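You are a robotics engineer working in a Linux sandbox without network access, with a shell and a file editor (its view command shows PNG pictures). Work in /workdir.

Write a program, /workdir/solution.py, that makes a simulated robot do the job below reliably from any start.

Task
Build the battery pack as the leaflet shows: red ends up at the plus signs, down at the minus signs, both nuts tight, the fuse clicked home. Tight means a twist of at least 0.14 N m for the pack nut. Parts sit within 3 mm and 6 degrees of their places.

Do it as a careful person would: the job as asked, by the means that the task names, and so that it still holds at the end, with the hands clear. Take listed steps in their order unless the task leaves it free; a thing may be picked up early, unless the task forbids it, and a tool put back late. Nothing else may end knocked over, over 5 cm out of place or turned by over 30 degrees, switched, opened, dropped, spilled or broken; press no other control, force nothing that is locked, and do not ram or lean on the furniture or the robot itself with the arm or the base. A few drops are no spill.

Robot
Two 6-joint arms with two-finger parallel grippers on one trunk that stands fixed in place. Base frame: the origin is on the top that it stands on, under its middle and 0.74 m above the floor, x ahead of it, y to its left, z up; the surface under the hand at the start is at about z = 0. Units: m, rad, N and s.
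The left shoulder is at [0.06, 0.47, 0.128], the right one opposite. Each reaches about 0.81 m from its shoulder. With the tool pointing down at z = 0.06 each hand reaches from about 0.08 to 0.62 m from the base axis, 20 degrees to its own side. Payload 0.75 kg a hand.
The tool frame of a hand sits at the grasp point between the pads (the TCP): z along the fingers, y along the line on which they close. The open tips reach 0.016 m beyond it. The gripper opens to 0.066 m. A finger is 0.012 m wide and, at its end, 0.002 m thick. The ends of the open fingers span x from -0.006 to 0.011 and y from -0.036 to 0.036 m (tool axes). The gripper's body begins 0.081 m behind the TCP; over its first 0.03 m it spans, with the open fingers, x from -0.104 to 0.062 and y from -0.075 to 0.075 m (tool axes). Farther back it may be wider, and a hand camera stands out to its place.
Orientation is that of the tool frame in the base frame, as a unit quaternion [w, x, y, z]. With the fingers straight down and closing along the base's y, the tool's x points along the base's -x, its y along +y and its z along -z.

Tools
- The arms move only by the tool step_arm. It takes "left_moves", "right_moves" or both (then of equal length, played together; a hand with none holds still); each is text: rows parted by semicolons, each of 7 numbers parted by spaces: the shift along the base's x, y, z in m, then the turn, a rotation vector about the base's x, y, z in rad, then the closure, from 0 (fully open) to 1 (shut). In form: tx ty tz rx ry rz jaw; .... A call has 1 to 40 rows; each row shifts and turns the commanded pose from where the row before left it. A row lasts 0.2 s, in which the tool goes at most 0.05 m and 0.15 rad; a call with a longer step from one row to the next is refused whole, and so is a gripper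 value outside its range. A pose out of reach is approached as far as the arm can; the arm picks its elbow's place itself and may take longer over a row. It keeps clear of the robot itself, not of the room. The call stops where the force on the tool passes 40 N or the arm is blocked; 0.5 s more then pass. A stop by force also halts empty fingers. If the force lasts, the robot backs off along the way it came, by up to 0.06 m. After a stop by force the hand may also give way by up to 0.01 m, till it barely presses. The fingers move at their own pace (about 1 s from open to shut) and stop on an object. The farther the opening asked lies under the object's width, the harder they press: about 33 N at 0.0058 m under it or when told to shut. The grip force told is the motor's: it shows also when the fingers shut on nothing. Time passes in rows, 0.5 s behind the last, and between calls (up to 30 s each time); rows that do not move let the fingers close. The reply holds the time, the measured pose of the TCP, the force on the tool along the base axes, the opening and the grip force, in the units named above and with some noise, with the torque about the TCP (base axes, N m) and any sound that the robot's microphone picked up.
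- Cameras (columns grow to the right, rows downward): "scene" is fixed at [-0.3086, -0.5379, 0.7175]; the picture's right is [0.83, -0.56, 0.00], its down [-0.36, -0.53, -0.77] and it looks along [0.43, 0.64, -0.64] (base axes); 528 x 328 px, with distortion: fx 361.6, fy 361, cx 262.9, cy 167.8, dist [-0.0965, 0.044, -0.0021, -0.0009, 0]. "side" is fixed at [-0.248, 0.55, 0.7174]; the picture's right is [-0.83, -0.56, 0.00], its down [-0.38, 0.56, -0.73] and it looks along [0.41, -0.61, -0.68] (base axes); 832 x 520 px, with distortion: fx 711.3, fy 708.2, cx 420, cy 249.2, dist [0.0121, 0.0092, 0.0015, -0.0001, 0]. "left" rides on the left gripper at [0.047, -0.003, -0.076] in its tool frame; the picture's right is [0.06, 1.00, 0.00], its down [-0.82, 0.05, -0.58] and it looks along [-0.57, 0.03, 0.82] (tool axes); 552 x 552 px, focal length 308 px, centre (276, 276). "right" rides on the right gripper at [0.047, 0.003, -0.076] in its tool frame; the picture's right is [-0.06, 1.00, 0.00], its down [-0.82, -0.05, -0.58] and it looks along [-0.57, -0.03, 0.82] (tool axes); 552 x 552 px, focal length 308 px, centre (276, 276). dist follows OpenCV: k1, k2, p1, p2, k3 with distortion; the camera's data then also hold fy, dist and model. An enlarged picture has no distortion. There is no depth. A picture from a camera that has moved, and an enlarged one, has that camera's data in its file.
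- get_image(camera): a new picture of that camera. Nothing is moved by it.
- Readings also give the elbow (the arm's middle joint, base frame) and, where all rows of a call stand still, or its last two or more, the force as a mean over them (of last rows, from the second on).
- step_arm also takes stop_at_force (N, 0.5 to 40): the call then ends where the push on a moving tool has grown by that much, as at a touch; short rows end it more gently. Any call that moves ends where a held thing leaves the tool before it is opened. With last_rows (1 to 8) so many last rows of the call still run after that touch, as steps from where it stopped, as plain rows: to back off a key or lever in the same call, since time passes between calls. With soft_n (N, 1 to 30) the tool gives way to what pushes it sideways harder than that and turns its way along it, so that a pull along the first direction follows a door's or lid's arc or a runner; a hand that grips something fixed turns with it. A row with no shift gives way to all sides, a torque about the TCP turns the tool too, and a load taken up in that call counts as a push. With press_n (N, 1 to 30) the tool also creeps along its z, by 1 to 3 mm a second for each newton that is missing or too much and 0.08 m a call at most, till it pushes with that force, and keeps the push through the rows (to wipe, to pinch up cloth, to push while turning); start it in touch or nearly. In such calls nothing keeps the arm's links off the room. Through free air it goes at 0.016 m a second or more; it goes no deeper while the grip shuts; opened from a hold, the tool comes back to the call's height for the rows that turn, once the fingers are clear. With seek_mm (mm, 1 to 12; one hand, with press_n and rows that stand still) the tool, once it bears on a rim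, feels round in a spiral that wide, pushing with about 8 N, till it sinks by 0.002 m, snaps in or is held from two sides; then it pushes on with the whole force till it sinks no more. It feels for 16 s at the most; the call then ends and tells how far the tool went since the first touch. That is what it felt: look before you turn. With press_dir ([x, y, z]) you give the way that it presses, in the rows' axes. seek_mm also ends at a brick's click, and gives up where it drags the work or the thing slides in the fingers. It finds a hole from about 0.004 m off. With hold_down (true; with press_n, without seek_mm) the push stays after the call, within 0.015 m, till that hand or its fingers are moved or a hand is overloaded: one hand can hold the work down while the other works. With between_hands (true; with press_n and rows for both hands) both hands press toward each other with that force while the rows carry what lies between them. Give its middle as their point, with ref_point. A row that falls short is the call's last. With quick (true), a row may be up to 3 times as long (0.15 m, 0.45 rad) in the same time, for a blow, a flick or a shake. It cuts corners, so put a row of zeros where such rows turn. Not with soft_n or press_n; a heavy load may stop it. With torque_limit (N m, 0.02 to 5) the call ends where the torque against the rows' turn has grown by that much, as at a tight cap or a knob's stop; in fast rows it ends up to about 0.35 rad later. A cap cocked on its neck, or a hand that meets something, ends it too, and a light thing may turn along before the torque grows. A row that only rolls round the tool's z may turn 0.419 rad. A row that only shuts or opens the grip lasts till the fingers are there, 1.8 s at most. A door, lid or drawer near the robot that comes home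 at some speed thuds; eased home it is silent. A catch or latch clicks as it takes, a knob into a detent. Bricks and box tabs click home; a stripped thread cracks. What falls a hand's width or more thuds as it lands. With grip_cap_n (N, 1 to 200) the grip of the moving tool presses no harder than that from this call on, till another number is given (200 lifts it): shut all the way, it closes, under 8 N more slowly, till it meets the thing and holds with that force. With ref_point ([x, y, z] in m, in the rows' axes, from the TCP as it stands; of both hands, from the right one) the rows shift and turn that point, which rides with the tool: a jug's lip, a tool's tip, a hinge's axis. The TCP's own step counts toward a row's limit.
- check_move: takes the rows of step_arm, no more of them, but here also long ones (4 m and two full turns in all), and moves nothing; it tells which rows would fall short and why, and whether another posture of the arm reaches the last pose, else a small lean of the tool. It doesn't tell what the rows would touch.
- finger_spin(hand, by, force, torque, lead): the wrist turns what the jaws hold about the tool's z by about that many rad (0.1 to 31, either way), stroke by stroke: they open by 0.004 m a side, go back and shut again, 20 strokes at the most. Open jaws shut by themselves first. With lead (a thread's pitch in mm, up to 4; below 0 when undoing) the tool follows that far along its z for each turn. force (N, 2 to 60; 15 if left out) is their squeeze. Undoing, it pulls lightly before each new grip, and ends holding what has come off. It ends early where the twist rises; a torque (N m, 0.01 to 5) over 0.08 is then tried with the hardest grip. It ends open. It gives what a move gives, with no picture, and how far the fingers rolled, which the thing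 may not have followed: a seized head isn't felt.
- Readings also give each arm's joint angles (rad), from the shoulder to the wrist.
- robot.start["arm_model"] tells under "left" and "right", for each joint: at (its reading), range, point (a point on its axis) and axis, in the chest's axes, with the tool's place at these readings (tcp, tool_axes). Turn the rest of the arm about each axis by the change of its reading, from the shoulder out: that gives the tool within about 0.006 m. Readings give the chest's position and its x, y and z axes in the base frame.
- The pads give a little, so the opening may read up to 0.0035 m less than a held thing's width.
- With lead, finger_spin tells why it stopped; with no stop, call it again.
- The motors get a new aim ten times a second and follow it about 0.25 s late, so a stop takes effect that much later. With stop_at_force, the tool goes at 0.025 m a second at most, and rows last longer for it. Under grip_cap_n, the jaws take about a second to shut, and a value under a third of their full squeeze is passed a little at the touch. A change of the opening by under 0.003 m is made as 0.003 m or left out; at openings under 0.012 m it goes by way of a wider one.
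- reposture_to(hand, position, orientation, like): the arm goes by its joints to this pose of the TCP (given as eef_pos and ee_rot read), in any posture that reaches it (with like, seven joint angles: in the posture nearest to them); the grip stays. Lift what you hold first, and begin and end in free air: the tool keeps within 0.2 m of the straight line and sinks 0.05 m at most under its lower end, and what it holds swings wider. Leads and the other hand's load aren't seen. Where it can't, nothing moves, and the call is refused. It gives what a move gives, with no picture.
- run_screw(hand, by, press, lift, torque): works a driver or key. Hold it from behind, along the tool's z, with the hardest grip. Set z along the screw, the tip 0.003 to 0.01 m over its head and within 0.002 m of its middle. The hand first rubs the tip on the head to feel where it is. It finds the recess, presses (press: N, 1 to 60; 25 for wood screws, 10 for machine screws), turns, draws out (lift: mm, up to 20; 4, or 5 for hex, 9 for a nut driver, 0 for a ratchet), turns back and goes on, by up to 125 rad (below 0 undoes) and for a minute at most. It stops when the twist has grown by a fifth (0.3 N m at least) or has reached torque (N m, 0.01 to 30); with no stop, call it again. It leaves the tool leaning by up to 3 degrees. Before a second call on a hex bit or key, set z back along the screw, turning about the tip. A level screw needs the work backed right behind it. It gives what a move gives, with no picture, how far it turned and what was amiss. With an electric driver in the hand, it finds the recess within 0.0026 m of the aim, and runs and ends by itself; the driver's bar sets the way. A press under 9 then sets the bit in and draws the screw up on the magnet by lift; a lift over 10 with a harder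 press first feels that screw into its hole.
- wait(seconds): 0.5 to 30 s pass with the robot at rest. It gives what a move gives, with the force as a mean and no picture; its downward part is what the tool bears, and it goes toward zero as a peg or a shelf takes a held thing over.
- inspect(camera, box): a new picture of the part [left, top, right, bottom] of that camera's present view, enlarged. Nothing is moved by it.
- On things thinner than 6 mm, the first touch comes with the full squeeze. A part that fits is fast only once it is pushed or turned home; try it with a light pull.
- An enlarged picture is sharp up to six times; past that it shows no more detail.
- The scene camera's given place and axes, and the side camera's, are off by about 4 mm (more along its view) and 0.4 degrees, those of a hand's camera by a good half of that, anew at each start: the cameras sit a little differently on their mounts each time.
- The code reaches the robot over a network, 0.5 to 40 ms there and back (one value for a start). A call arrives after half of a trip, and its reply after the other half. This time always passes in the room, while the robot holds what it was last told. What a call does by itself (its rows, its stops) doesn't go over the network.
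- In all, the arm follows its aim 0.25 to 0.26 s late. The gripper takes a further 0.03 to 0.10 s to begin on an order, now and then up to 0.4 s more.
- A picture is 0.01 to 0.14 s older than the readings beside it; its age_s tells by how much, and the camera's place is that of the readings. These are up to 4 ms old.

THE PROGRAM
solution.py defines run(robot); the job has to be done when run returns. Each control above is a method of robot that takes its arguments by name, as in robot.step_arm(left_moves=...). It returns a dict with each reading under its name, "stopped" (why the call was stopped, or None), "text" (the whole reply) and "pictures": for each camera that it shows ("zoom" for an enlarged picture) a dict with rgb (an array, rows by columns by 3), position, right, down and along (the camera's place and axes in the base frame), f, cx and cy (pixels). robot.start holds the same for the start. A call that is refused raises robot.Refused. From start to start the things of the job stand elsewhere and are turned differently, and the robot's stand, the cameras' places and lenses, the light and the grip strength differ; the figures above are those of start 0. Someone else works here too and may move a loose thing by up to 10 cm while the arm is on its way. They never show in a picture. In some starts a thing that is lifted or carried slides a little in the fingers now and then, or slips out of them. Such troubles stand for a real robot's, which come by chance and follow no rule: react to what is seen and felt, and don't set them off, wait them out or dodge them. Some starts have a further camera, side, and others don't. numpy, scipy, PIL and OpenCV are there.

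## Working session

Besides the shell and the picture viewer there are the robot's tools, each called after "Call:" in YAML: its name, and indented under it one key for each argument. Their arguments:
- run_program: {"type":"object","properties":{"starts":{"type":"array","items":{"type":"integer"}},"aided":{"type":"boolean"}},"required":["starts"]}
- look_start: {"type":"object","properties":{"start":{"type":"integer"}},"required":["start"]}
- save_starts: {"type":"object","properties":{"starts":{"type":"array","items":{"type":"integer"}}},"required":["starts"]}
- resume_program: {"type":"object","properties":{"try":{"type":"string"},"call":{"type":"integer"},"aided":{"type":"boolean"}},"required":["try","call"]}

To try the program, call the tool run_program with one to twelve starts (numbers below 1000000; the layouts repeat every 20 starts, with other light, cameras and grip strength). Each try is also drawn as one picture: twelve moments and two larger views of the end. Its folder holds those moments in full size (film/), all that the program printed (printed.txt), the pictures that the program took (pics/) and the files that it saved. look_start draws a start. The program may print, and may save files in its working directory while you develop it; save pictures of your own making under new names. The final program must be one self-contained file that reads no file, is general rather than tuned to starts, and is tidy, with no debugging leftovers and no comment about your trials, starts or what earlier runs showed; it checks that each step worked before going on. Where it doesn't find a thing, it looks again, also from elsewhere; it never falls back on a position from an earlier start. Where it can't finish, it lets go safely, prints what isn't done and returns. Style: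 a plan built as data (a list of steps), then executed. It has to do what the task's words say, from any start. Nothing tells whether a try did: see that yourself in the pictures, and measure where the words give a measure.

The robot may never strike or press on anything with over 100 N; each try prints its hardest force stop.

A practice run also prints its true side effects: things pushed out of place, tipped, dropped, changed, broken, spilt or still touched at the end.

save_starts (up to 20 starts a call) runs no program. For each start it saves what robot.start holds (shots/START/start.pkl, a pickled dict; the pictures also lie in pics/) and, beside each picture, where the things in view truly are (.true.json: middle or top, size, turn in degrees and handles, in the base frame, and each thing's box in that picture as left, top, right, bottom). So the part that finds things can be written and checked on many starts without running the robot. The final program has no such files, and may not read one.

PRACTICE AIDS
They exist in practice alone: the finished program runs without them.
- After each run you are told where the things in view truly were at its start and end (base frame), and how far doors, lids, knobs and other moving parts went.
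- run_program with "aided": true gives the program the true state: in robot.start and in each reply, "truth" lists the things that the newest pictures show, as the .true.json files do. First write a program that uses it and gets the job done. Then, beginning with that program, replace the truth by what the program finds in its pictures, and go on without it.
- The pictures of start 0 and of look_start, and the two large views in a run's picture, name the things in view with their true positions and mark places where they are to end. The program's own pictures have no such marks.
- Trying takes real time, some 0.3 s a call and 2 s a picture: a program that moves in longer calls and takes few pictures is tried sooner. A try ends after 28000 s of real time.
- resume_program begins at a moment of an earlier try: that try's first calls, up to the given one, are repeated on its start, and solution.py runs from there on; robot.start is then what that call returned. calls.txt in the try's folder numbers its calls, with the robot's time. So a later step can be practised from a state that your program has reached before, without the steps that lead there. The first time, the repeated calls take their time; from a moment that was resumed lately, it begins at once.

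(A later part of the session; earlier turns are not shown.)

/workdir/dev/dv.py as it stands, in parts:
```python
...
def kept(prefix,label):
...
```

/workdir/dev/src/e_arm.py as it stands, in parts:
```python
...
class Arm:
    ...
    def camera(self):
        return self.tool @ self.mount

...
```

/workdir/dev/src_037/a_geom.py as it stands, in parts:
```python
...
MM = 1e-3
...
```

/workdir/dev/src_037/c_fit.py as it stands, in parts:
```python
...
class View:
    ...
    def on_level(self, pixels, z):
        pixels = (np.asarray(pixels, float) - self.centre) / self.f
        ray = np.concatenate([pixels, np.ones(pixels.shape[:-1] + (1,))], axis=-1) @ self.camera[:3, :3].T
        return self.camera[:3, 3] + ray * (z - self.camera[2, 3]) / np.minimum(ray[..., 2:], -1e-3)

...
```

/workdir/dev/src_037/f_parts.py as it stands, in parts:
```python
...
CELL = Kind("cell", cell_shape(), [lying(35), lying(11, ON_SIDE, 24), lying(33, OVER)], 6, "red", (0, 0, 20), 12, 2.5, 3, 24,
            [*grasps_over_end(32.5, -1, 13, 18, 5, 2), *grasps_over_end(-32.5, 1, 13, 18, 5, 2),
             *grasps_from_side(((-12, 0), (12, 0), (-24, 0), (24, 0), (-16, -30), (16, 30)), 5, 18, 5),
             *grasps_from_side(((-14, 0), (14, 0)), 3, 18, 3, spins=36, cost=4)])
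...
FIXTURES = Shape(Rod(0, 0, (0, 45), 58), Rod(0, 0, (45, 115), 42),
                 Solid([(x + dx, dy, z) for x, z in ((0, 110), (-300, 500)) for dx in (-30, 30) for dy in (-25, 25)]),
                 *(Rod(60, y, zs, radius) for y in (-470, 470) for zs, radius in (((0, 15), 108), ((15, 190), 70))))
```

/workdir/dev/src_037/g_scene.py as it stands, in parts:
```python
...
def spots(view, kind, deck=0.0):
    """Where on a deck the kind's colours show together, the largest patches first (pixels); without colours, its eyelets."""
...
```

View /workdir/runs/039_start6/film.png

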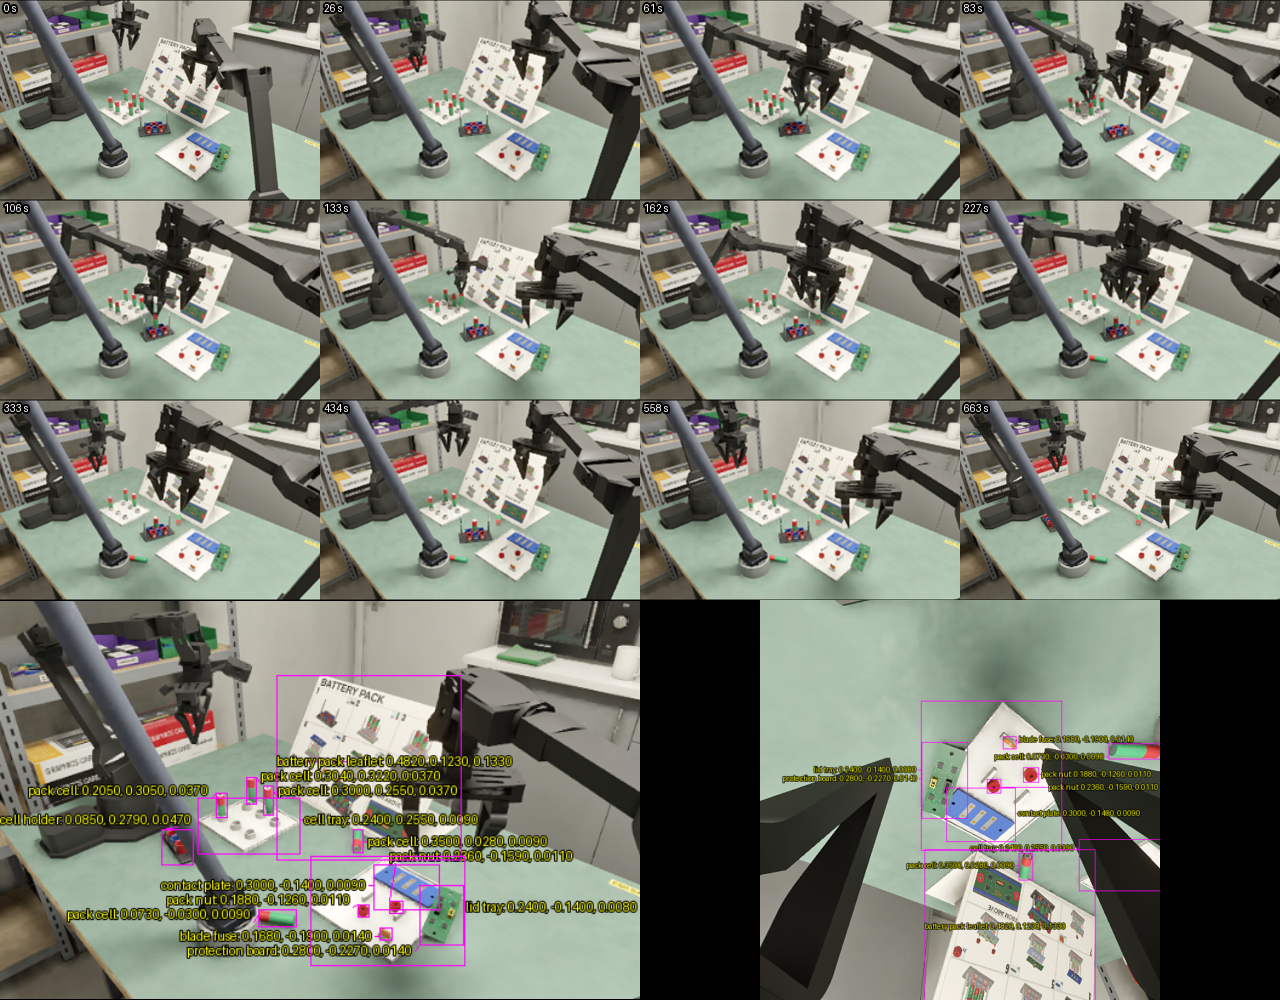

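```bash
cd /workdir/dev; cat t71.py; sed -n '/^\[112/,/^\[124.*surveyed/p' ../runs/039_start6/trace.txt | grep " try cell" | cut -c1-200; python t71.py "[('039_start6','survey',120,126)]" 2 640
```

```text
from dv import *
V=[]
for run,label,lo,hi in eval(sys.argv[1]):
    V+=[v for v in kept(run,label) if lo<=v.n<=hi]
K={k.name:k for k in (HOLDER,*LOOSE)}; out=[]
for v in V:
    im=v.rgb.astype(np.uint8)[:,:,::-1].copy(); w=int(sys.argv[3]) if len(sys.argv)>3 else 380; k=w/im.shape[0]; im=cv2.resize(im,(w,w),interpolation=cv2.INTER_AREA)
    for T,(P,px,n,f) in v.rec['items']:
        for p,ff in zip(px,f): cv2.circle(im,tuple(((p+.5)*k*16-8).astype(int)),12,(0,255,255) if abs(ff)<1 else (255,0,255),-1,cv2.LINE_AA,4)
    for c,t in(((0,0,0),3),((0,255,255),1)): cv2.putText(im,f"{v.name[4:]} {v.n} {v.label}",(3,14),0,.5,c,t)
    out.append(im)
cols=int(sys.argv[2]) if len(sys.argv)>2 else 5
while len(out)%cols: out.append(0*out[0])
cv2.imwrite('t.png',np.vstack([np.hstack(out[i:i+cols]) for i in range(0,len(out),cols)]))
[124   204]   try cell False 0.0 [136. 184.] 0.807 97 [346.97  26.51  10.03] -0.015
[124   204]   try cell True 0.0 [136. 184.] 0.842 111 [347.42  25.85   8.65] -0.001
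[124   204]   try cell False 0.0 [416.  69.] 0.741 106 [198.46 304.42  35.48] 0.999
[124   204]   try cell False 0.0 [406. 180.] 0.674 97 [297.17 321.68  34.9 ] 1.0
[124   204]   try cell False 0.0 [344. 171.] 0.674 97 [293.57 254.61  35.25] 1.0
[124   204]   try cell False 0.0 [300.  99.] 0.29 43 [ 231.61 -159.71   33.24] -0.999
[124   204]   try cell False 0.0 [335.  33.] 0.254 40 [ 184.36 -125.81   33.81] -1.0
[124   204]   try cell False 0.0 [ 27. 203.] 0.297 31 [ 187.17 -130.34   33.36] -1.0
[124   204]   try cell False 0.0 [ 16. 235.] 0.553 33 [ 222.31 -172.05   11.11] 0.011
[124   204]   try cell False 0.0 [369. 309.] 0.68 91 [296.37 323.26  34.47] 1.0
[124   204]   try cell False 0.0 [322. 304.] 0.795 114 [294.16 256.12  34.35] 1.0
[124   204]   try cell False 0.0 [325. 212.] 0.317 49 [ 187.83 -124.46   33.41] -0.999
[124   204]   try cell False 0.0 [300. 247.] 0.289 45 [ 215.67 -143.76    9.04] -0.143
[124   204]   try cell True 0.0 [300.  99.] 0.295 44 [ 231.41 -159.89   33.68] -0.99
[124   204]   try cell True 0.0 [335.  33.] 0.376 32 [ 163.18 -130.02   11.04] -0.549
[124   204]   try cell True 0.0 [ 27. 203.] 0.465 44 [ 192.64 -132.64   33.87] -0.951
[124   204]   try cell True 0.0 [ 16. 235.] 0.759 33 [ 237.49 -167.07   33.5 ] -0.981
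[124   204]   try cell True 0.0 [325. 212.] 0.375 55 [ 174.95 -128.9    33.58] 0.908
[124   204]   try cell True 0.0 [300. 247.] 0.319 49 [ 214.65 -143.76   10.65] -0.209
[124   204]   try cell True 0.026 [99. 33.] 0.416 62 [194.12  49.17  62.76] 0.993
[124   204]   try cell True 0.026 [96. 98.] 0.762 108 [223.87  42.78  60.66] 0.991
[124   204]   try cell True 0.026 [116.  32.] 0.431 64 [194.23  49.79  64.5 ] 0.992
[124   204]   try cell True 0.026 [146.  83.] 0.622 39 [220.68  35.5   22.48] 0.9
[124   204]   try cell True 0.026 [516.  26.] 0.367 58 [214.59  12.78  39.23] -0.116
[124   204]   try cell True 0.026 [482.  90.] 0.438 65 [232.7  -20.26  63.19] 0.974
[124   204]   try cell True 0.026 [496.  42.] 0.362 57 [214.6   12.78  39.39] -0.118
[124   204]   try cell True 0.026 [499.  22.] 0.346 54 [212.13   8.3   31.5 ] -0.0
[124   204]   try cell True 0.026 [465.  84.] 0.398 70 [216.1    5.27  35.09] -0.0
[124   204]   try cell True 0.026 [515.  61.] 0.48 55 [203.07  37.53  37.54] 0.001
```

View /workdir/dev/t.png

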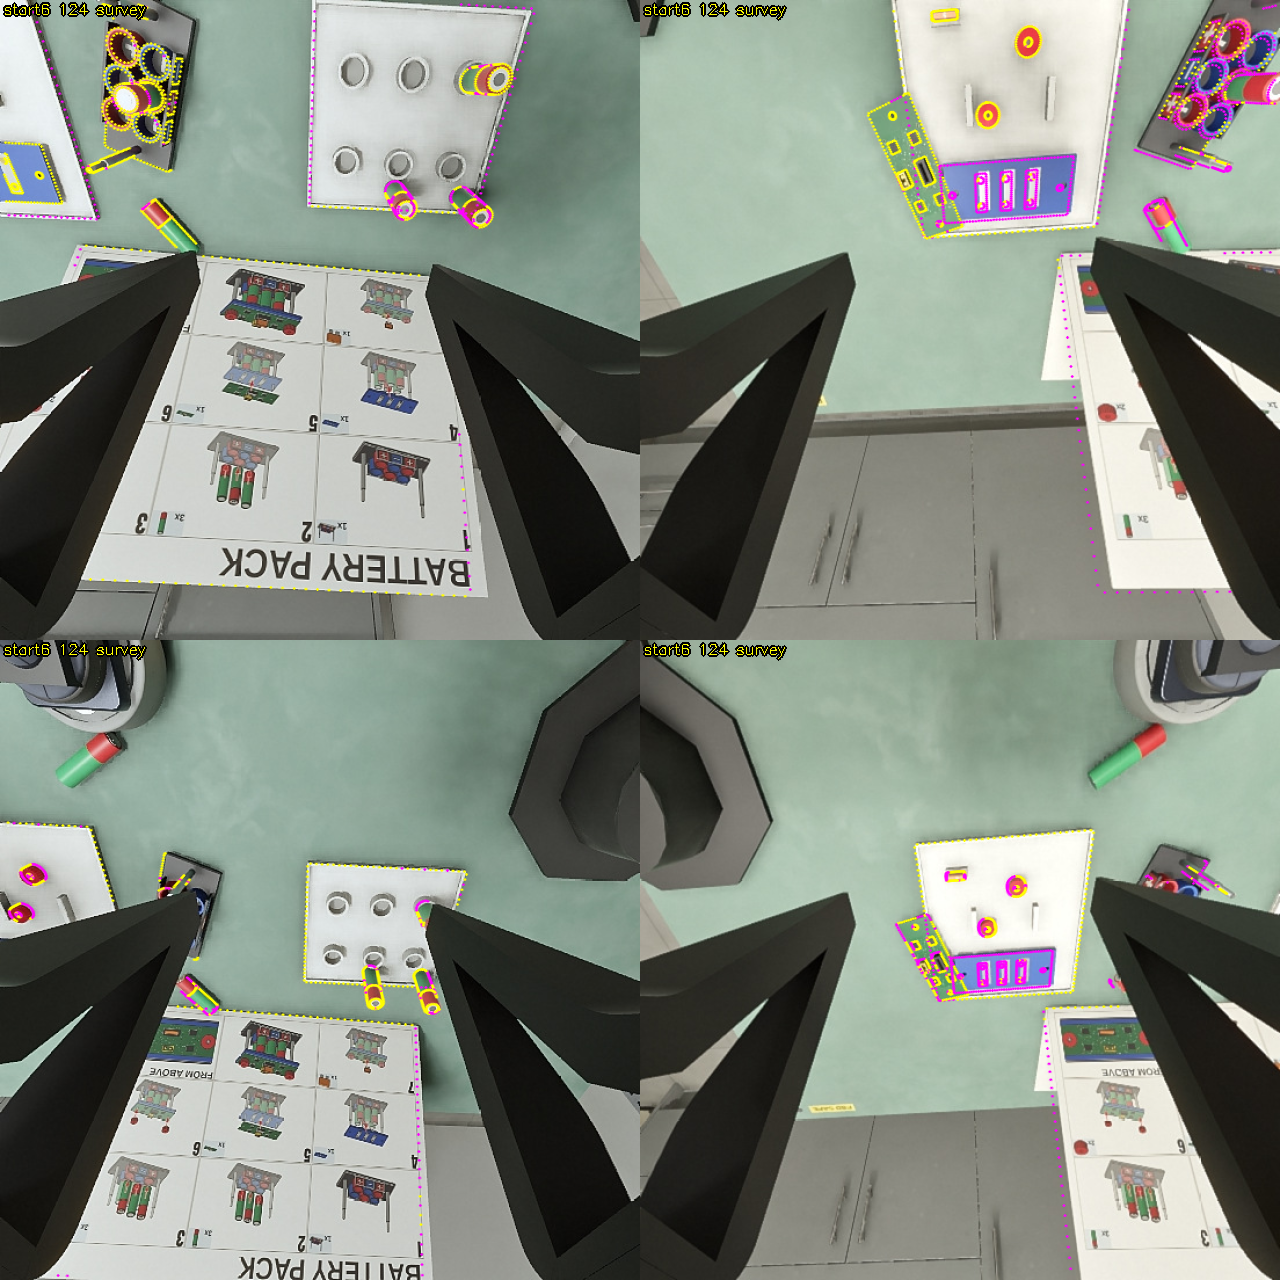

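```bash
cd /workdir/dev; cat src/f_parts.py; cat src/d_body.py | sed -n 1,126p
```

```text
# ---------------------------------------------------------------- the parts (mm, each in its own frame)

SOCKETS = [(x, y) for y in (12, -12) for x in (0, -24, 24)]
POSTS = [(-52, 0), (52, 0)]
ON_SIDE, ON_FACE, OVER = rot(90 * DEG * EY), rot(90 * DEG * EX), rot(180 * DEG * EX)

# Colours as ranges of hue (degrees) with the least saturation.
HUES = {"red": (-22, 14, 0.3), "orange": (14, 38, 0.3), "yellow": (36, 64, 0.3), "blue": (203, 250, 0.38)}


def is_plus(x, y):
    return (x == 0) == (y > 0)


def post_end(x, y, start):
    return Rod(x, y, (start, 92.2), 2.47, ANY, (), 1), disc(x, y, 93.6, 1.56, ANY, 1)


def holder_shape():
    pieces = [bevelled((-62, 62), (-30, 30), (0, 8), 1.6, DARK, foot=False)]
    for x, y in SOCKETS:
        rim, paint, side = *((RED_RIM, RED) if is_plus(x, y) else (BLUE_RIM, BLUE)), np.sign(y)
        label = [(x + dx, 26.33 * side, z) for dx, z in ((-9.25, 9.85), (9.25, 9.85), (9.25, 25.9), (-9.25, 25.9))]
        pieces += [Rod(x, y, (6, 26.7), 12.1), disc(x, y, 28, 12.18, rim, 3), disc(x, y, 26.8, 9.2, minus(rim), 3),
                   polygon(label, paint, 4, side * EY)]
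    for x, y in POSTS:
        pieces += [Rod(x, y, (20, 74), 3.4, ANY, (), 3), *post_end(x, y, 76)]
    return Shape(*pieces, box((-36, 36), (-26, -24.5), (6, 27.9)), box((-36, 36), (24.5, 26), (6, 27.9)))


def cell_shape():
    return Shape(Rod(0, 0, (-31.35, 9.3), 9.1, GREEN, (0,)), Rod(0, 0, (9.3, 31.15), 9.1, RED, (1,)), band(9.3, 9.1, RED),
                 disc(0, 0, 31.85, 6.98, minus(RED)), disc(0, 0, -32.5, 6.83, minus(GREEN)))


def plate_shape():
    strips = [patch((x - 5.2, x + 5.2), (-18.2, 18.2), 0.2, NOT_BLUE) for x in (-24, 0, 24)]
    dots = [disc(x, y, 0.4, 2.84, YELLOW) for x, y in SOCKETS]
    holes = [disc(x, y, z, 2.8, NOT_BLUE, 1) for x, y in POSTS for z in (0, -3.2)]
    cups = [box((-36, 36), (-24, 24), (-9.5, -3.2)), *(disc(x, y, -9.5, 11.9, ANY, 3, -EZ) for x, y in SOCKETS)]
    return Shape(box((-62, 62), (-27, 27), (-3.2, 0), BLUE), *cups, *strips, *dots, *holes)


def board_shape():
    chips = [box((x - 5, x + 5), (y - 4, y + 4), (0, 2), NOT_GREEN, 2) for x in (-29, 29) for y in (-11, 11)]
    eyelets = [piece for x, y in POSTS
               for piece in (Rod(x, y, (-4, -2), 7.1), disc(x, y, 0, 2.97, ANY, 1),
                             disc(x, y, -4, 7.1, RED_RIM, 1), disc(x, y, -4, 3.6, minus(RED_RIM), 2))]
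    sockets = box((-11.55, 11.55), (-13.65, -4.35), (0, 9), NOT_GREEN, 2), box((-7.5, 7.5), (9, 17), (0, 9), YELLOW, 2)
    return Shape(box((-62, 62), (-21, 21), (-2, 0), GREEN, glossy_back=True), *sockets, *chips, *eyelets)


def nut_shape():
    bores = [disc(0, 0, z, radius, (-1, 0.3, 0.3), 0.8) for z, radius in ((0, 2.76), (-12.9, 3.4))]
    return Shape(Rod(0, 0, (-10.1, 0), 9.62, RED, gap=1.5), Rod(0, 0, (-12.9, -10.1), 6, ANY, (0,), 1.5), *bores)


def fuse_shape():
    blades = [polygon([(x + dx, y, z) for dx, z in ((-2.66, -12), (2.66, -12), (2.66, -19.8), (-2.66, -19.8))], ANY, 0.8,
                      np.sign(y) * EY, 0.65) for x in (-4.7, 4.7) for y in (-0.4, 0.4)]
    body = bevelled((-9.45, 9.45), (-2.5, 2.5), (-12, 0), 0.75, ORANGE, 1)
    return Shape(body, box((-7.3, 7.3), (-0.4, 0.4), (-19.8, -12)), *blades)


def tray_shape(x, y, *fittings):
    rims = [box(xs, ys, (0, 9)) for side in (-1, 1)
            for xs, ys in (((side * x, side * (x - 3)), (-y, y)), ((-x, x), (side * y, side * (y - 3))))]
    return Shape(box((-x, x), (-y, y), (0, 4)), *rims, *fittings, patch((-x, x), (-y, y), 9.2, WHITE, 6))


def leaflet_shape():
    face = [(0, -210, 0), (178, -210, 256), (178, 210, 256), (0, 210, 0)]
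    return Shape(Solid(face + [(193, -210, 0), (193, 210, 0)]), polygon(np.array(face) - (0.5, 0, 0), WHITE, 10))


def lying(z, matrix=np.eye(3), turns=1, arc=360, middle=0):
    """The poses in which a thing rests at a height (mm), at so many turns about the vertical."""
    yaws = middle + arc * ((np.arange(turns) + 0.5) / turns - 0.5)
    return [pose((0, 0, z * MM), rot(yaw * DEG * EZ) @ matrix) for yaw in yaws]


class Grasp:
    """A way to hold a thing (mm).

    From so far off, the fingers pass point along approach, by depth, and close on width, or on up to more than that.
    """

    def __init__(self, point, approach, closing, depth, width, gap, middle=PAD_MIDDLE / MM, cost=0.0,
                 off=STAND_OFF / MM, more=2):
        across = np.cross(closing, approach)
        self.pose = pose((np.array(point) + approach * (depth - TIP / MM) - across * middle) * MM,
                         np.c_[across, closing, approach])
        self.depth, self.width, self.widest, self.cost = depth * MM, width * MM, (width + more) * MM, cost
        self.opening, self.stand_off = min(OPENING, (width + 2 * gap) * MM), off * MM


def around(count):
    return [rot(2 * np.pi * k / count * EZ) for k in range(count)]


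def grasps_over_end(z, way, *how):
    return [Grasp((0, 0, z), way * EZ, spin @ EY, *how) for spin in around(24)]


def grasps_from_side(places, *how, spins=12, cost=2):
    """Round a rod from its side, at places given as (z, lean)."""
    return [Grasp((0, 0, z), spin @ about_y(lean * DEG) @ EX, way * spin @ EY, *how, cost=cost + abs(lean) / 30)
            for z, lean in places for spin in around(spins) for way in (1, -1)]


def grasps_across(places, depth, gap, approach=-EZ, **options):
    """Square or leaning, either way round, at places given as (point, closing axis, width); the first is the best."""
    return [Grasp(point, rot(lean * DEG * closing) @ approach, way * closing, depth, width, gap,
                  cost=0.3 * rank + abs(lean) / 8, **options)
            for rank, (point, closing, width) in enumerate(places) for way in (1, -1) for lean in (0, 20, -20, 35, -35)]


class Kind:
    """What a kind of thing looks like, how it lies and how it is held.

    It is sought where its colours show at mark, within reach of that, in each of its rests; it may be rise higher or
    lower than such a rest and lean by so many degrees. Once it has fallen, it may also lie in one of its falls, or
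    show one of its backs, which are kinds with other colours.
    Turned about its z by a turn over folds it is the same.
    """

    def __init__(self, name, shape, rests, count=1, colours="", mark=(0, 0, 0), reach=0, rise=1.0, lean=0.2, folds=1,
                 grasps=(), falls=(), backs=()):
        self.name, self.shape, self.rests, self.count, self.colours = name, shape, rests, count, colours.split()
        self.mark, self.reach, self.spread = np.array(mark) * MM, reach * MM, (30, 30, rise, lean, lean, 20)
        self.turns, self.grasps = [pose(matrix=spin) for spin in around(folds)], grasps
        self.falls, self.backs = list(falls), list(backs)
        self.skin, self.round, self.wide = shape.skin(4 * MM) if grasps else None, folds > 2, shape.radius > 0.05

    def at_rest(self, T):
        """A pose turned about the thing's middle, so that it stands or lies level on the nearest of its sides."""
        up = max(np.vstack([np.eye(3), -np.eye(3)]) if not self.round else (EZ, -EZ, unit(T[2, :3] * (1, 1, 0))),
                 key=lambda side: side @ T[2, :3])
        middle = pose(apply(T, self.shape.middle))
        return middle @ pose(matrix=swing(T[:3, :3] @ up, EZ)) @ inv(middle) @ T

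    def joined(self, part, T):
        """This kind with a part fixed to it; a wide part, which covers it, is from then on what it is found by."""
        whole = copy.copy(self)
        whole.shape = Shape(*self.shape.pieces, Placed(part.shape, T, part.wide))
        if part.wide:
            whole.colours, whole.mark, whole.reach = part.colours, apply(T, part.mark), part.reach
        return whole


LEAFLET = Kind("leaflet", leaflet_shape(), [lying(0, turns=9, arc=36)])
CELL_TRAY = Kind("cell tray", tray_shape(80, 85, *(Rod(x, y, (4, 18), 12.5) for x in (-35, 35) for y in (-50, 0, 50))),
                 [lying(0, turns=15, arc=75)])
LID_TRAY = Kind("lid tray", tray_shape(105, 90, box((-79, -69), (-62, -38), (4, 12)),
                                       *(box((-28, 3), (y - 2.5, y + 2.5), (4, 16)) for y in (-35, 35))),
                [lying(0, turns=15, arc=75)])
HOLDER = Kind("holder", holder_shape(), [lying(0, turns=36)], 1, "red blue", (0, 0, 25), 30, 0.7,
              grasps=[Grasp((way * x, 0, 26), -EZ, way * EY, 12, 52, 7, cost=cost, off=75)
                      for way in (1, -1) for x, cost in ((18, 0), (-24, 0.5))])
CELL = Kind("cell", cell_shape(), [lying(35), lying(11, ON_SIDE, 24), lying(33, OVER)], 6, "red", (0, 0, 20), 12, 2.5, 3, 24,
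            [*grasps_over_end(32.5, -1, 13, 18, 5, 2), *grasps_over_end(-32.5, 1, 13, 18, 5, 2),
             *grasps_from_side(((-12, 0), (12, 0), (-24, 0), (24, 0), (-16, -30), (16, 30)), 5, 18, 5),
             *grasps_from_side(((-14, 0), (14, 0)), 3, 18, 3, spins=36, cost=4)])
PLATE = Kind("plate", plate_shape(), [lying(14, turns=24, arc=180)], 1, "blue", (0, 0, 0), 40, 2.5, 3, 2,
             grasps_across([((x, 0, 0), EY, 54) for x in (0, -20, 20)], 6.5, 6)
             + grasps_across([((x, 0, -9.3), EY, 47.8) for x in (-24, 24)], 5, 7, EZ, more=8), [lying(2, OVER, 24, 180)])
BOARD_BACK = Kind("board", board_shape(), mark=(0, 0, -4), reach=8,
                  rests=[lying(z, about_y(lean * DEG) @ OVER, 72) for z, lean in ((10, 0), (12, 10), (20, 20))])
BOARD = Kind("board", board_shape(), [lying(14, turns=36)], 1, "yellow", (0, 13, 7), 8, 5, 8,
             grasps=grasps_across([((0, 1.7, 9), EY, 30.7), ((0, -9, 9), EX, 23.1), ((0, 13, 9), EX, 15)], 7, 5)
             + grasps_across([((x, 0, -2), EY, 42) for x in (-32, 32)], 5, 6, EZ),
             backs=[BOARD_BACK])
NUT = Kind("nut", nut_shape(), [lying(16)], 2, "red", (0, 0, -5), 8, 2.5, 12, 24,
           [*grasps_over_end(0, -1, 8, 20, 4, 0), *grasps_over_end(-10.1, 1, 6, 20, 4, 0),
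            *grasps_from_side(((-6, -25), (-5.5, -38)), 4, 20, 4)],
           [lying(11.5, ON_SIDE, 18), lying(2, OVER), lying(15, rot(38 * DEG * EY), 8)])
FUSE = Kind("fuse", fuse_shape(), [lying(24, turns=18, arc=180)], 1, "orange", (0, 0, -6), 6, 1.5, 1.5, 2,
            grasps_across([((0, 0, 0), EY, 5)], 8, 5)
            + [Grasp((0, 2.5 * side, -8), unit(slope * EZ - side * EY), way * EX, 4, 18.9, 4, cost=cost)
               for side in (1, -1) for way in (1, -1) for slope, cost in ((0.3, 2), (0, 2.5))]
            + [Grasp((9.45 * side, 0, -6), -side * EX, way * EY, 7, 5, 5, cost=3) for side in (1, -1) for way in (1, -1)],
            [lying(4.5, ON_FACE, 24), lying(11.5, ON_SIDE, 24)])
WHITE_THINGS, LOOSE = (LEAFLET, LID_TRAY, CELL_TRAY), (CELL, BOARD, PLATE, NUT, FUSE)
FIXTURES = Shape(Rod(0, 0, (0, 45), 58), Rod(0, 0, (45, 115), 42),
                 Solid([(x + dx, dy, z) for x, z in ((0, 110), (-300, 500)) for dx in (-30, 30) for dy in (-25, 25)]),
                 *(Rod(60, y, zs, radius) for y in (-470, 470) for zs, radius in (((0, 15), 108), ((15, 190), 70))))
# ---------------------------------------------------------------- the robot's body

JOINTS = [0, 1, 3, 4, 5, 6]
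LOWEST = np.array([-3.0, -1.75, 0.1, -2.88, 0.33, -2.88])
HIGHEST = np.array([3.0, 1.16, 3.04, 2.88, 2.05, 2.88])
UPPER_ARM, FOREARM, HAND = np.array([0.05955, 0, 0.3]), 0.3, 0.1997
TRUNK_FOOT, TRUNK_WAY = np.array([0, 0, 0.11]), unit(np.array([-0.3, 0, 0.39]))
OPENING = 0.066
TIP = 0.016
PAD_MIDDLE = 0.0034
STAND_OFF = 0.04
MOUNTS = {"left": nudge([0.047, -0.003, -0.076, -0.49044, -0.46129, 1.45982]),
          "right": nudge([0.047, 0.003, -0.076, -0.46907, -0.49763, 1.57467])}


def about_y(angle):
    c, s = np.cos(angle), np.sin(angle)
    return np.array([[c, 0, s], [0, 1, 0], [-s, 0, c]])


def about_z(angle):
    c, s = np.cos(angle), np.sin(angle)
    return np.array([[c, -s, 0], [s, c, 0], [0, 0, 1]])


class Chain:
    """Kinematics of one arm: waist, shoulder, elbow, forearm roll, wrist pitch, wrist roll."""

    def __init__(self, side):
        self.sign = 1 if side == "left" else -1
        self.shoulder = np.array([0.06, 0.47 * self.sign, 0.128])

    def frames(self, q):
        """The tool's pose, and a point on each joint's axis with that axis."""
        upper = about_z(-self.sign * q[0]) @ about_y(q[1])
        fore = upper @ about_y(q[2])
        hand = fore @ about_z(-self.sign * q[3]) @ about_y(q[4])
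        elbow = self.shoulder + upper @ UPPER_ARM
        wrist = elbow + FOREARM * fore[:, 2]
        points = np.array([self.shoulder, self.shoulder, elbow, wrist, wrist, wrist])
        axes = np.array([-self.sign * EZ, upper[:, 1], upper[:, 1], -self.sign * fore[:, 2], hand[:, 1],
                         -self.sign * hand[:, 2]])
        return pose(wrist + HAND * hand[:, 2], hand @ about_z(-self.sign * q[5])), points, axes

    def tool(self, q):
        return self.frames(q)[0]

    def jacobian(self, q, point=(0, 0, 0)):
        T, points, axes = self.frames(q)
        return np.vstack([np.cross(axes, apply(T, point) - points).T, axes.T])

    def solve(self, T):
        """The joint angles for this pose, with the elbow up and the wrist bent forward, or None."""
        wrist = T[:3, 3] - HAND * T[:3, 2] - self.shoulder
        upper, bend = norm(UPPER_ARM), np.arctan2(UPPER_ARM[0], UPPER_ARM[2])
        cosine = (wrist @ wrist - upper ** 2 - FOREARM ** 2) / (2 * upper * FOREARM)
        if abs(cosine) > 0.96:
            return None
        heading, fold = np.arctan2(wrist[1], wrist[0]), np.arccos(cosine)
        lift = np.arctan2(norm(wrist[:2]), wrist[2]) - np.arctan2(FOREARM * np.sin(fold), upper + FOREARM * cosine)
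        rest = (about_z(heading) @ about_y(lift + fold)).T @ T[:3, :3]
        first, pitch = np.arctan2(rest[1, 2], rest[0, 2]), np.arccos(np.clip(rest[2, 2], -1, 1))
        last = yaw_of((about_z(first) @ about_y(pitch)).T @ rest)
        q = np.array([-self.sign * heading, lift - bend, fold + bend, -self.sign * first, pitch, -self.sign * last])
        return q if np.all((q > LOWEST) & (q < HIGHEST)) and (wrist[0] > 0.08 or self.clears_trunk(q)) else None

    def clears_trunk(self, q):
        """Tells if the forearm keeps its distance from the robot's own leaning trunk."""
        forearm = np.linspace(*self.frames(q)[1][2:4], 12)
        return np.linalg.norm(np.cross(forearm - TRUNK_FOOT, TRUNK_WAY), axis=1).min() > 0.115

    def gravity(self, q):
        """A rough measure of the weight's torque on each joint (N m)."""
        T, points, axes = self.frames(q)
        masses = ((0.7, (points[1] + points[2]) / 2, 2), (0.7, (points[2] + points[3]) / 2, 3),
                  (0.7, apply(T, (0, 0, -0.12)), 6))
        return sum(np.sum(np.cross(at - points, -9.81 * mass * EZ) * axes, axis=1) * (np.arange(6) < carriers)
                   for mass, at, carriers in masses)

    def strain(self, q):
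        """How awkward a posture is: it grows near the ends of the joints' ranges and of the arm's reach."""
        spare = np.minimum(q - LOWEST, HIGHEST - q)
        return float(np.sum(np.clip(1 - spare / 0.3, 0, 1) ** 2) + np.clip((1.2 - q[2]) / 0.5, 0, 2) ** 2)


def finger_corners(width):
    """The corners of the three lengths of each finger (mm, tool frame)."""
    levels = ((16, -2, 9, 0, 2.5), (-14, -13.5, 15, 2.7, 15.5), (-38, -19, 20, 5.5, 28), (-81, -25, 28, 7, 42))
    rings = [[(x, y, z) for x in (x0, x1) for y in (y0, y1)] for z, x0, x1, y0, y1 in levels]
    return [(np.array(a + b) + (0, width / MM / 2, 0)) * (1, side, 1)
            for side in (-1, 1) for a, b in zip(rings, rings[1:])]


PALM = [box((-40, 40), (-75, 75), (-120, -81)), box((-108, -40), (-24, 24), (-150, -81)),
        box((35, 65), (-15, 15), (-110, -68)), box((-40, 40), (-40, 40), (-230, -120))]


class Hand:
    """A hand at one opening: its shape, what its fingers hide, and its skin with the room that each point needs."""

    made = {}

    def __init__(self, width):
        fingers = [Solid(corners) for corners in finger_corners(width)]
        self.shape = Shape(*fingers, *PALM)
        self.cover = Shape(*(Solid(c + 1.2 * np.sign(c - c.mean(0))) for c in finger_corners(width)))
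        self.skin = np.vstack([piece.skin(gap * MM) for piece, gap in zip(self.shape.solids, (2.5, 5, 8) * 2 + (10,) * 4)])
        self.room = np.clip(0.08 * (0.006 - self.skin[:, 2]), 0, 0.008)

    @classmethod
    def at(cls, width):
        key = int(round(width / MM))
        if key not in cls.made:
            cls.made[key] = cls(key * MM)
        return cls.made[key]


def finger_edges(width):
    """The edges of the finger ends that a hand's camera sees against whatever lies behind."""
    rows = []
    for side in (-1, 1):
        near, far, back, outer, root = ((x * MM, side * (width / 2 + y * MM), z * MM) for x, y, z in (
            (8.4, 0, 16), (-1.5, 0, 16), (-12.7, 3.2, -14), (8.4, 2.06, 16), (14.4, 14.9, -14)))
        rows += [straight_edge(near, far, -EZ, DARK, 0.7 * MM), straight_edge(far, back, EX + side * EY, DARK, 1.5 * MM),
                 straight_edge(outer, root, -EX - EZ, DARK, 1.5 * MM)]
    return Shape(Mark(np.vstack(rows)))
```

```bash
cd /workdir/dev; cat dv.py; cat src/c_fit.py | sed -n 1,80p; cat > t93.py <<'EOF'
from dv import *
V=[v for v in kept('039_start6','survey') if v.n==124]
for v in V[2:]:
    print(v.camera[:3,3])
    for c in (v.cover,[],[(FIXTURES,np.eye(4))]):
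        w=copy.copy(v); w.cover=c
        print(len(c),[ (p, (w.on_level(p,0.01)/MM).round()) for p in spots(w,CELL)])
EOF
python t93.py
```

```text
import glob,pickle,re,sys
def trace(*a): print(*a)
def keep(*a,**k): pass
for _f in sorted(glob.glob('/workdir/dev/src/*.py')): exec(open(_f).read())
np.set_printoptions(precision=2, suppress=True, linewidth=200)
def logs(prefix): return [(d.split('/')[-1],pickle.load(open(d+'/log.pkl','rb'))) for d in sorted(glob.glob('/workdir/runs/'+prefix+'*')) if glob.glob(d+'/log.pkl') and d.split('/')[-1]>='009']
def kept(prefix,label):
    out=[]
    for name,L in logs(prefix):
        for v in L['views']:
            if re.search(label,v['label']):
                rgb=cv2.imdecode(np.frombuffer(v['rgb'],np.uint8),1)[:,:,::-1]
                V=View(dict(rgb=rgb,f=v['f'],cx=v['cx'],cy=v['cy']),v['camera'])
                r=[c['reply'] for c in L['calls'][:v['n']] if 'left_gripper_width' in c['reply']]
                if len(v['cover'])>=2 and r:
                    ws=[r[-1][s+'_gripper_width'] for s in('left','right')]
                    V.cover=[(Hand.at(w).cover if norm((T-V.camera)[:3,3])<0.1 else Hand.at(w).shape,T) for w,T in zip(ws,v['cover'][:2])]
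                V.name,V.n,V.label,V.T,V.rec,V.truth=name,v['n'],v['label'],v['items'][0][0] if v['items'] else None,v,L['calls'][v['n']-1]['reply'].get('truth')
                out.append(V)
    return out
def refine_dims(make,p0,items,spread=(9,9,9,5,5,5),prior=1.0,rounds=4):
    """items: [view,T]; joint fit of the dims p and all poses"""
    p=np.array(p0,float); items=[[v,T] for v,T in items]
    for it in range(rounds):
        S=make(*p); H=np.diag(np.ones(len(p))/np.square(prior)); g=-H@(p-p0); tot=[]
        for item in items:
            v=item[0]; F=fit(v,S,item[1],spread,reaches=(4,3,2,2)); T=item[1]=F.pose; tot.append(F.share)
            P,px,n,gap=find_edges(v,S,T,3); ok=np.isfinite(gap); P,px,n,gap=P[ok],px[ok],n[ok],gap[ok]
            moved=P+1e-6*np.concatenate([np.eye(3)[:,None]+0*P,np.cross(np.eye(3)[:,None],P)])
            A=1e6*np.sum((v.project(apply(T,moved))-px)*n,axis=2).T; B=[]
            for k in range(len(p)):
                q=p.copy(); q[k]+=0.01; S2=make(*q); P2=np.vstack([pc.edges(apply(inv(T),v.camera[:3,3])) for pc in S2.pieces])[:,:3]
                P2=P2[np.argmin(np.linalg.norm(P[:,None]-P2,axis=2),axis=1)]; d=np.sum((v.project(apply(T,P2))-px)*n,axis=1)/0.01
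                B.append(np.where(np.linalg.norm(P2-P,axis=1)<5e-5,d,0))
            B=np.array(B).T; w=1/(1+(gap/1.2)**2)**2/4
            AA=A.T@(w[:,None]*A)+np.diag(1/(np.array(spread)*np.repeat([MM,DEG],3))**2); AB=A.T@(w[:,None]*B); K=np.linalg.solve(AA,AB)
            H+=B.T@(w[:,None]*B)-AB.T@K; g+=B.T@(w*gap)-K.T@(A.T@(w*gap))
        p+=np.linalg.solve(H,g); print(p,'sd',np.sqrt(np.diag(np.linalg.inv(H))),'share',np.mean(tot).round(3))
    return p,items
def sheet(items,cols=4,w=450):
    out=[]
    for v,pairs in items:
        im=v.rgb.astype(np.uint8)[:,:,::-1].copy(); k=w/max(im.shape[:2]); im=cv2.resize(im,None,fx=k,fy=k,interpolation=cv2.INTER_AREA if k<1 else cv2.INTER_CUBIC)
        for S,T in pairs:
            P,px,n,f=find_edges(v,S,T,2)
            for p,ff in zip(px,f): cv2.circle(im,tuple(((p+.5)*k*16-8).astype(int)),14,(0,255,255) if abs(ff)<1 else (255,0,255),-1,cv2.LINE_AA,4)
        o=np.zeros((w,w,3),np.uint8); o[:im.shape[0],:im.shape[1]]=im[:w,:w]
        for c,t in(((0,0,0),3),((0,255,255),1)): cv2.putText(o,f"{getattr(v,'name','')} {getattr(v,'n','')}",(3,14),0,.5,c,t)
        out.append(o)
    while len(out)%cols: out.append(np.zeros((w,w,3),np.uint8))
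    cv2.imwrite('/workdir/dev/t.png',np.vstack([np.hstack(out[i:i+cols]) for i in range(0,len(out),cols)]))
import io
def state(run,step,robot=None):
    name,L=logs(run)[0]; K=[*WHITE_THINGS,HOLDER,*LOOSE]
    class U(pickle.Unpickler):
        def persistent_load(s,p): return robot if p=='robot' else NUT_SEATS[p[1]] if p[0]=='seat' else globals()[p[1]] if p[0]=='class' else K[p[1]] if p[0]=='kind' else K[p[1]].grasps[p[2]]
    return U(io.BytesIO(L['states'][step][1])).load()[0]
Solid.glossy_back=False
# ---------------------------------------------------------------- fitting shapes to pictures

class View:
    """A picture with its camera's pose; cover lists (shape, pose) of things that may be in the way."""

    def __init__(self, picture, camera, cover=()):
        self.rgb = picture["rgb"].astype(np.float32)
        self.f, self.centre = picture["f"], np.array([picture["cx"], picture["cy"]]) - 0.5
        self.camera, self.cover = camera, list(cover)
        self.size = np.array(self.rgb.shape[1::-1])
        self.blurs, self.masks = {}, {}

    def behind(self, cover):
        """The same picture with more things in the way."""
        view = copy.copy(self)
        view.cover = self.cover + list(cover)
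        return view

    def blurred(self, width):
        if width not in self.blurs:
            self.blurs[width] = cv2.GaussianBlur(self.rgb, (0, 0), width)
        return self.blurs[width]

    def mask(self, first, last, least):
        """One where the hue is between first and last, with the least saturation, and zero elsewhere."""
        if (first, last) not in self.masks:
            hue, saturation, value = cv2.split(cv2.cvtColor(self.blurred(0.6) / 255, cv2.COLOR_RGB2HSV))
            tinted = (hue - first) % 360 < last - first
            self.masks[first, last] = np.float32(tinted & (saturation > least) & (value > 0.12))
        return self.masks[first, last]

    def project(self, points):
        local = apply(inv(self.camera), points)
        return self.centre + self.f * local[..., :2] / np.maximum(local[..., 2:], 1e-3)

    def scale(self, point):
        """Pixels to the metre at a point."""
        return self.f / max(apply(inv(self.camera), point)[2], 0.03)

    def on_level(self, pixels, z):
        pixels = (np.asarray(pixels, float) - self.centre) / self.f
        ray = np.concatenate([pixels, np.ones(pixels.shape[:-1] + (1,))], axis=-1) @ self.camera[:3, :3].T
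        return self.camera[:3, 3] + ray * (z - self.camera[2, 3]) / np.minimum(ray[..., 2:], -1e-3)

    def shows(self, points):
        """Which of the points are in the picture and not behind its cover."""
        pixels = self.project(points)
        shown = np.all((pixels > 3) & (pixels < self.size - 4), axis=1)
        for shape, T in self.cover:
            back = inv(T)
            shown &= ~shape.hides(apply(back, points), apply(back, self.camera[:3, 3]))
        return shown

    def sample(self, pixels, blur=0.6):
        pixels = np.asarray(pixels, np.float32)
        return cv2.remap(self.blurred(blur), pixels[..., 0], pixels[..., 1], cv2.INTER_LINEAR,
                         borderMode=cv2.BORDER_REPLICATE)

    def outline(self, shape, T):
        """The shape's visible edge points: in its own frame, in the picture, outward normals, paints."""
        rows = shape.edges(apply(inv(T), self.camera[:3, 3]))
        rows = rows[self.shows(apply(T, rows[:, :3]))]
        pixels, ahead, inside = (self.project(apply(T, rows[:, :3] + 1e-4 * step))
                                 for step in (0, rows[:, 3:6], rows[:, 6:9]))
        normals = (ahead - pixels)[:, ::-1] * (1, -1)
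        normals /= np.maximum(np.linalg.norm(normals, axis=1, keepdims=True), 1e-9)
        normals *= np.where(np.sum(normals * (inside - pixels), axis=1) > 0, -1, 1)[:, None]
        return rows[:, :3], pixels, normals, rows[:, 9:]

    def exposure(self, shape, T):
        """The share of the shape's edges that this picture would show."""
        rows = shape.edges(apply(inv(T), self.camera[:3, 3]))
        return float(np.mean(self.shows(apply(T, rows[:, :3])))) if len(rows) else 0.0


def contrast(step, paints):
    """How well colour steps (inside less outside; points by tries by rgb) agree with the paints."""
    plain = 0.4 * np.sqrt(np.einsum("ntc,ntc->nt", step, step))
    return np.where(np.any(paints, axis=1)[:, None], (step @ paints[:, :, None].astype(np.float32))[..., 0], plain)

[0.02 0.18 0.38]
2 [(array([ 27., 203.]), array([ 187., -129.,   10.])), (array([ 16., 235.]), array([ 234., -162.,   10.])), (array([90., 96.]), array([ 62., -16.,  10.])), (array([162., 297.]), array([329.,  18.,  10.])), (array([369., 309.]), array([330., 340.,  10.])), (array([322., 304.]), array([325., 265.,  10.])), (array([179., 346.]), array([438.,  31.,  10.])), (array([210., 364.]), array([482.,  83.,  10.])), (array([249., 375.]), array([508., 154.,  10.])), (array([226., 337.]), array([409., 114.,  10.])), (array([242., 357.]), array([458., 141.,  10.])), (array([245., 342.]), array([419., 146.,  10.])), (array([224., 352.]), array([447., 109.,  10.]))]
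0 [(array([ 27., 203.]), array([ 187., -129.,   10.])), (array([ 16., 235.]), array([ 234., -162.,   10.])), (array([90., 96.]), array([ 62., -16.,  10.])), (array([162., 297.]), array([329.,  18.,  10.])), (array([369., 309.]), array([330., 340.,  10.])), (array([322., 304.]), array([325., 265.,  10.])), (array([179., 346.]), array([438.,  31.,  10.])), (array([143., 214.]), array([192.,  15.,  10.])), (array([210., 364.]), array([482.,  83.,  10.])), (array([249., 375.]), array([508., 154.,  10.])), (array([226., 337.]), array([409., 114.,  10.])), (array([242., 357.]), array([458., 141.,  10.])), (array([245., 342.]), array([419., 146.,  10.])), (array([224., 352.]), array([447., 109.,  10.]))]
1 [(array([ 27., 203.]), array([ 187., -129.,   10.])), (array([ 16., 235.]), array([ 234., -162.,   10.])), (array([162., 297.]), array([329.,  18.,  10.])), (array([369., 309.]), array([330., 340.,  10.])), (array([322., 304.]), array([325., 265.,  10.])), (array([179., 346.]), array([438.,  31.,  10.])), (array([143., 214.]), array([192.,  15.,  10.])), (array([210., 364.]), array([482.,  83.,  10.])), (array([249., 375.]), array([508., 154.,  10.])), (array([226., 337.]), array([409., 114.,  10.])), (array([242., 357.]), array([458., 141.,  10.])), (array([245., 342.]), array([419., 146.,  10.])), (array([224., 352.]), array([447., 109.,  10.]))]
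[ 0.02 -0.18  0.37]
2 [(array([440.,  85.]), array([ 56., -13.,  10.])), (array([325., 212.]), array([ 185., -125.,   10.])), (array([300., 247.]), array([ 233., -157.,   10.])), (array([370., 344.]), array([431., -42.,  10.]))]
0 [(array([440.,  85.]), array([ 56., -13.,  10.])), (array([325., 212.]), array([ 185., -125.,   10.])), (array([454., 209.]), array([192.,  37.,  10.])), (array([300., 247.]), array([ 233., -157.,   10.])), (array([370., 344.]), array([431., -42.,  10.])), (array([434., 343.]), array([436.,  67.,  10.])), (array([415., 298.]), array([334.,  16.,  10.]))]
1 [(array([325., 212.]), array([ 185., -125.,   10.])), (array([454., 209.]), array([192.,  37.,  10.])), (array([300., 247.]), array([ 233., -157.,   10.])), (array([370., 344.]), array([431., -42.,  10.])), (array([434., 343.]), array([436.,  67.,  10.])), (array([415., 298.]), array([334.,  16.,  10.]))]
```

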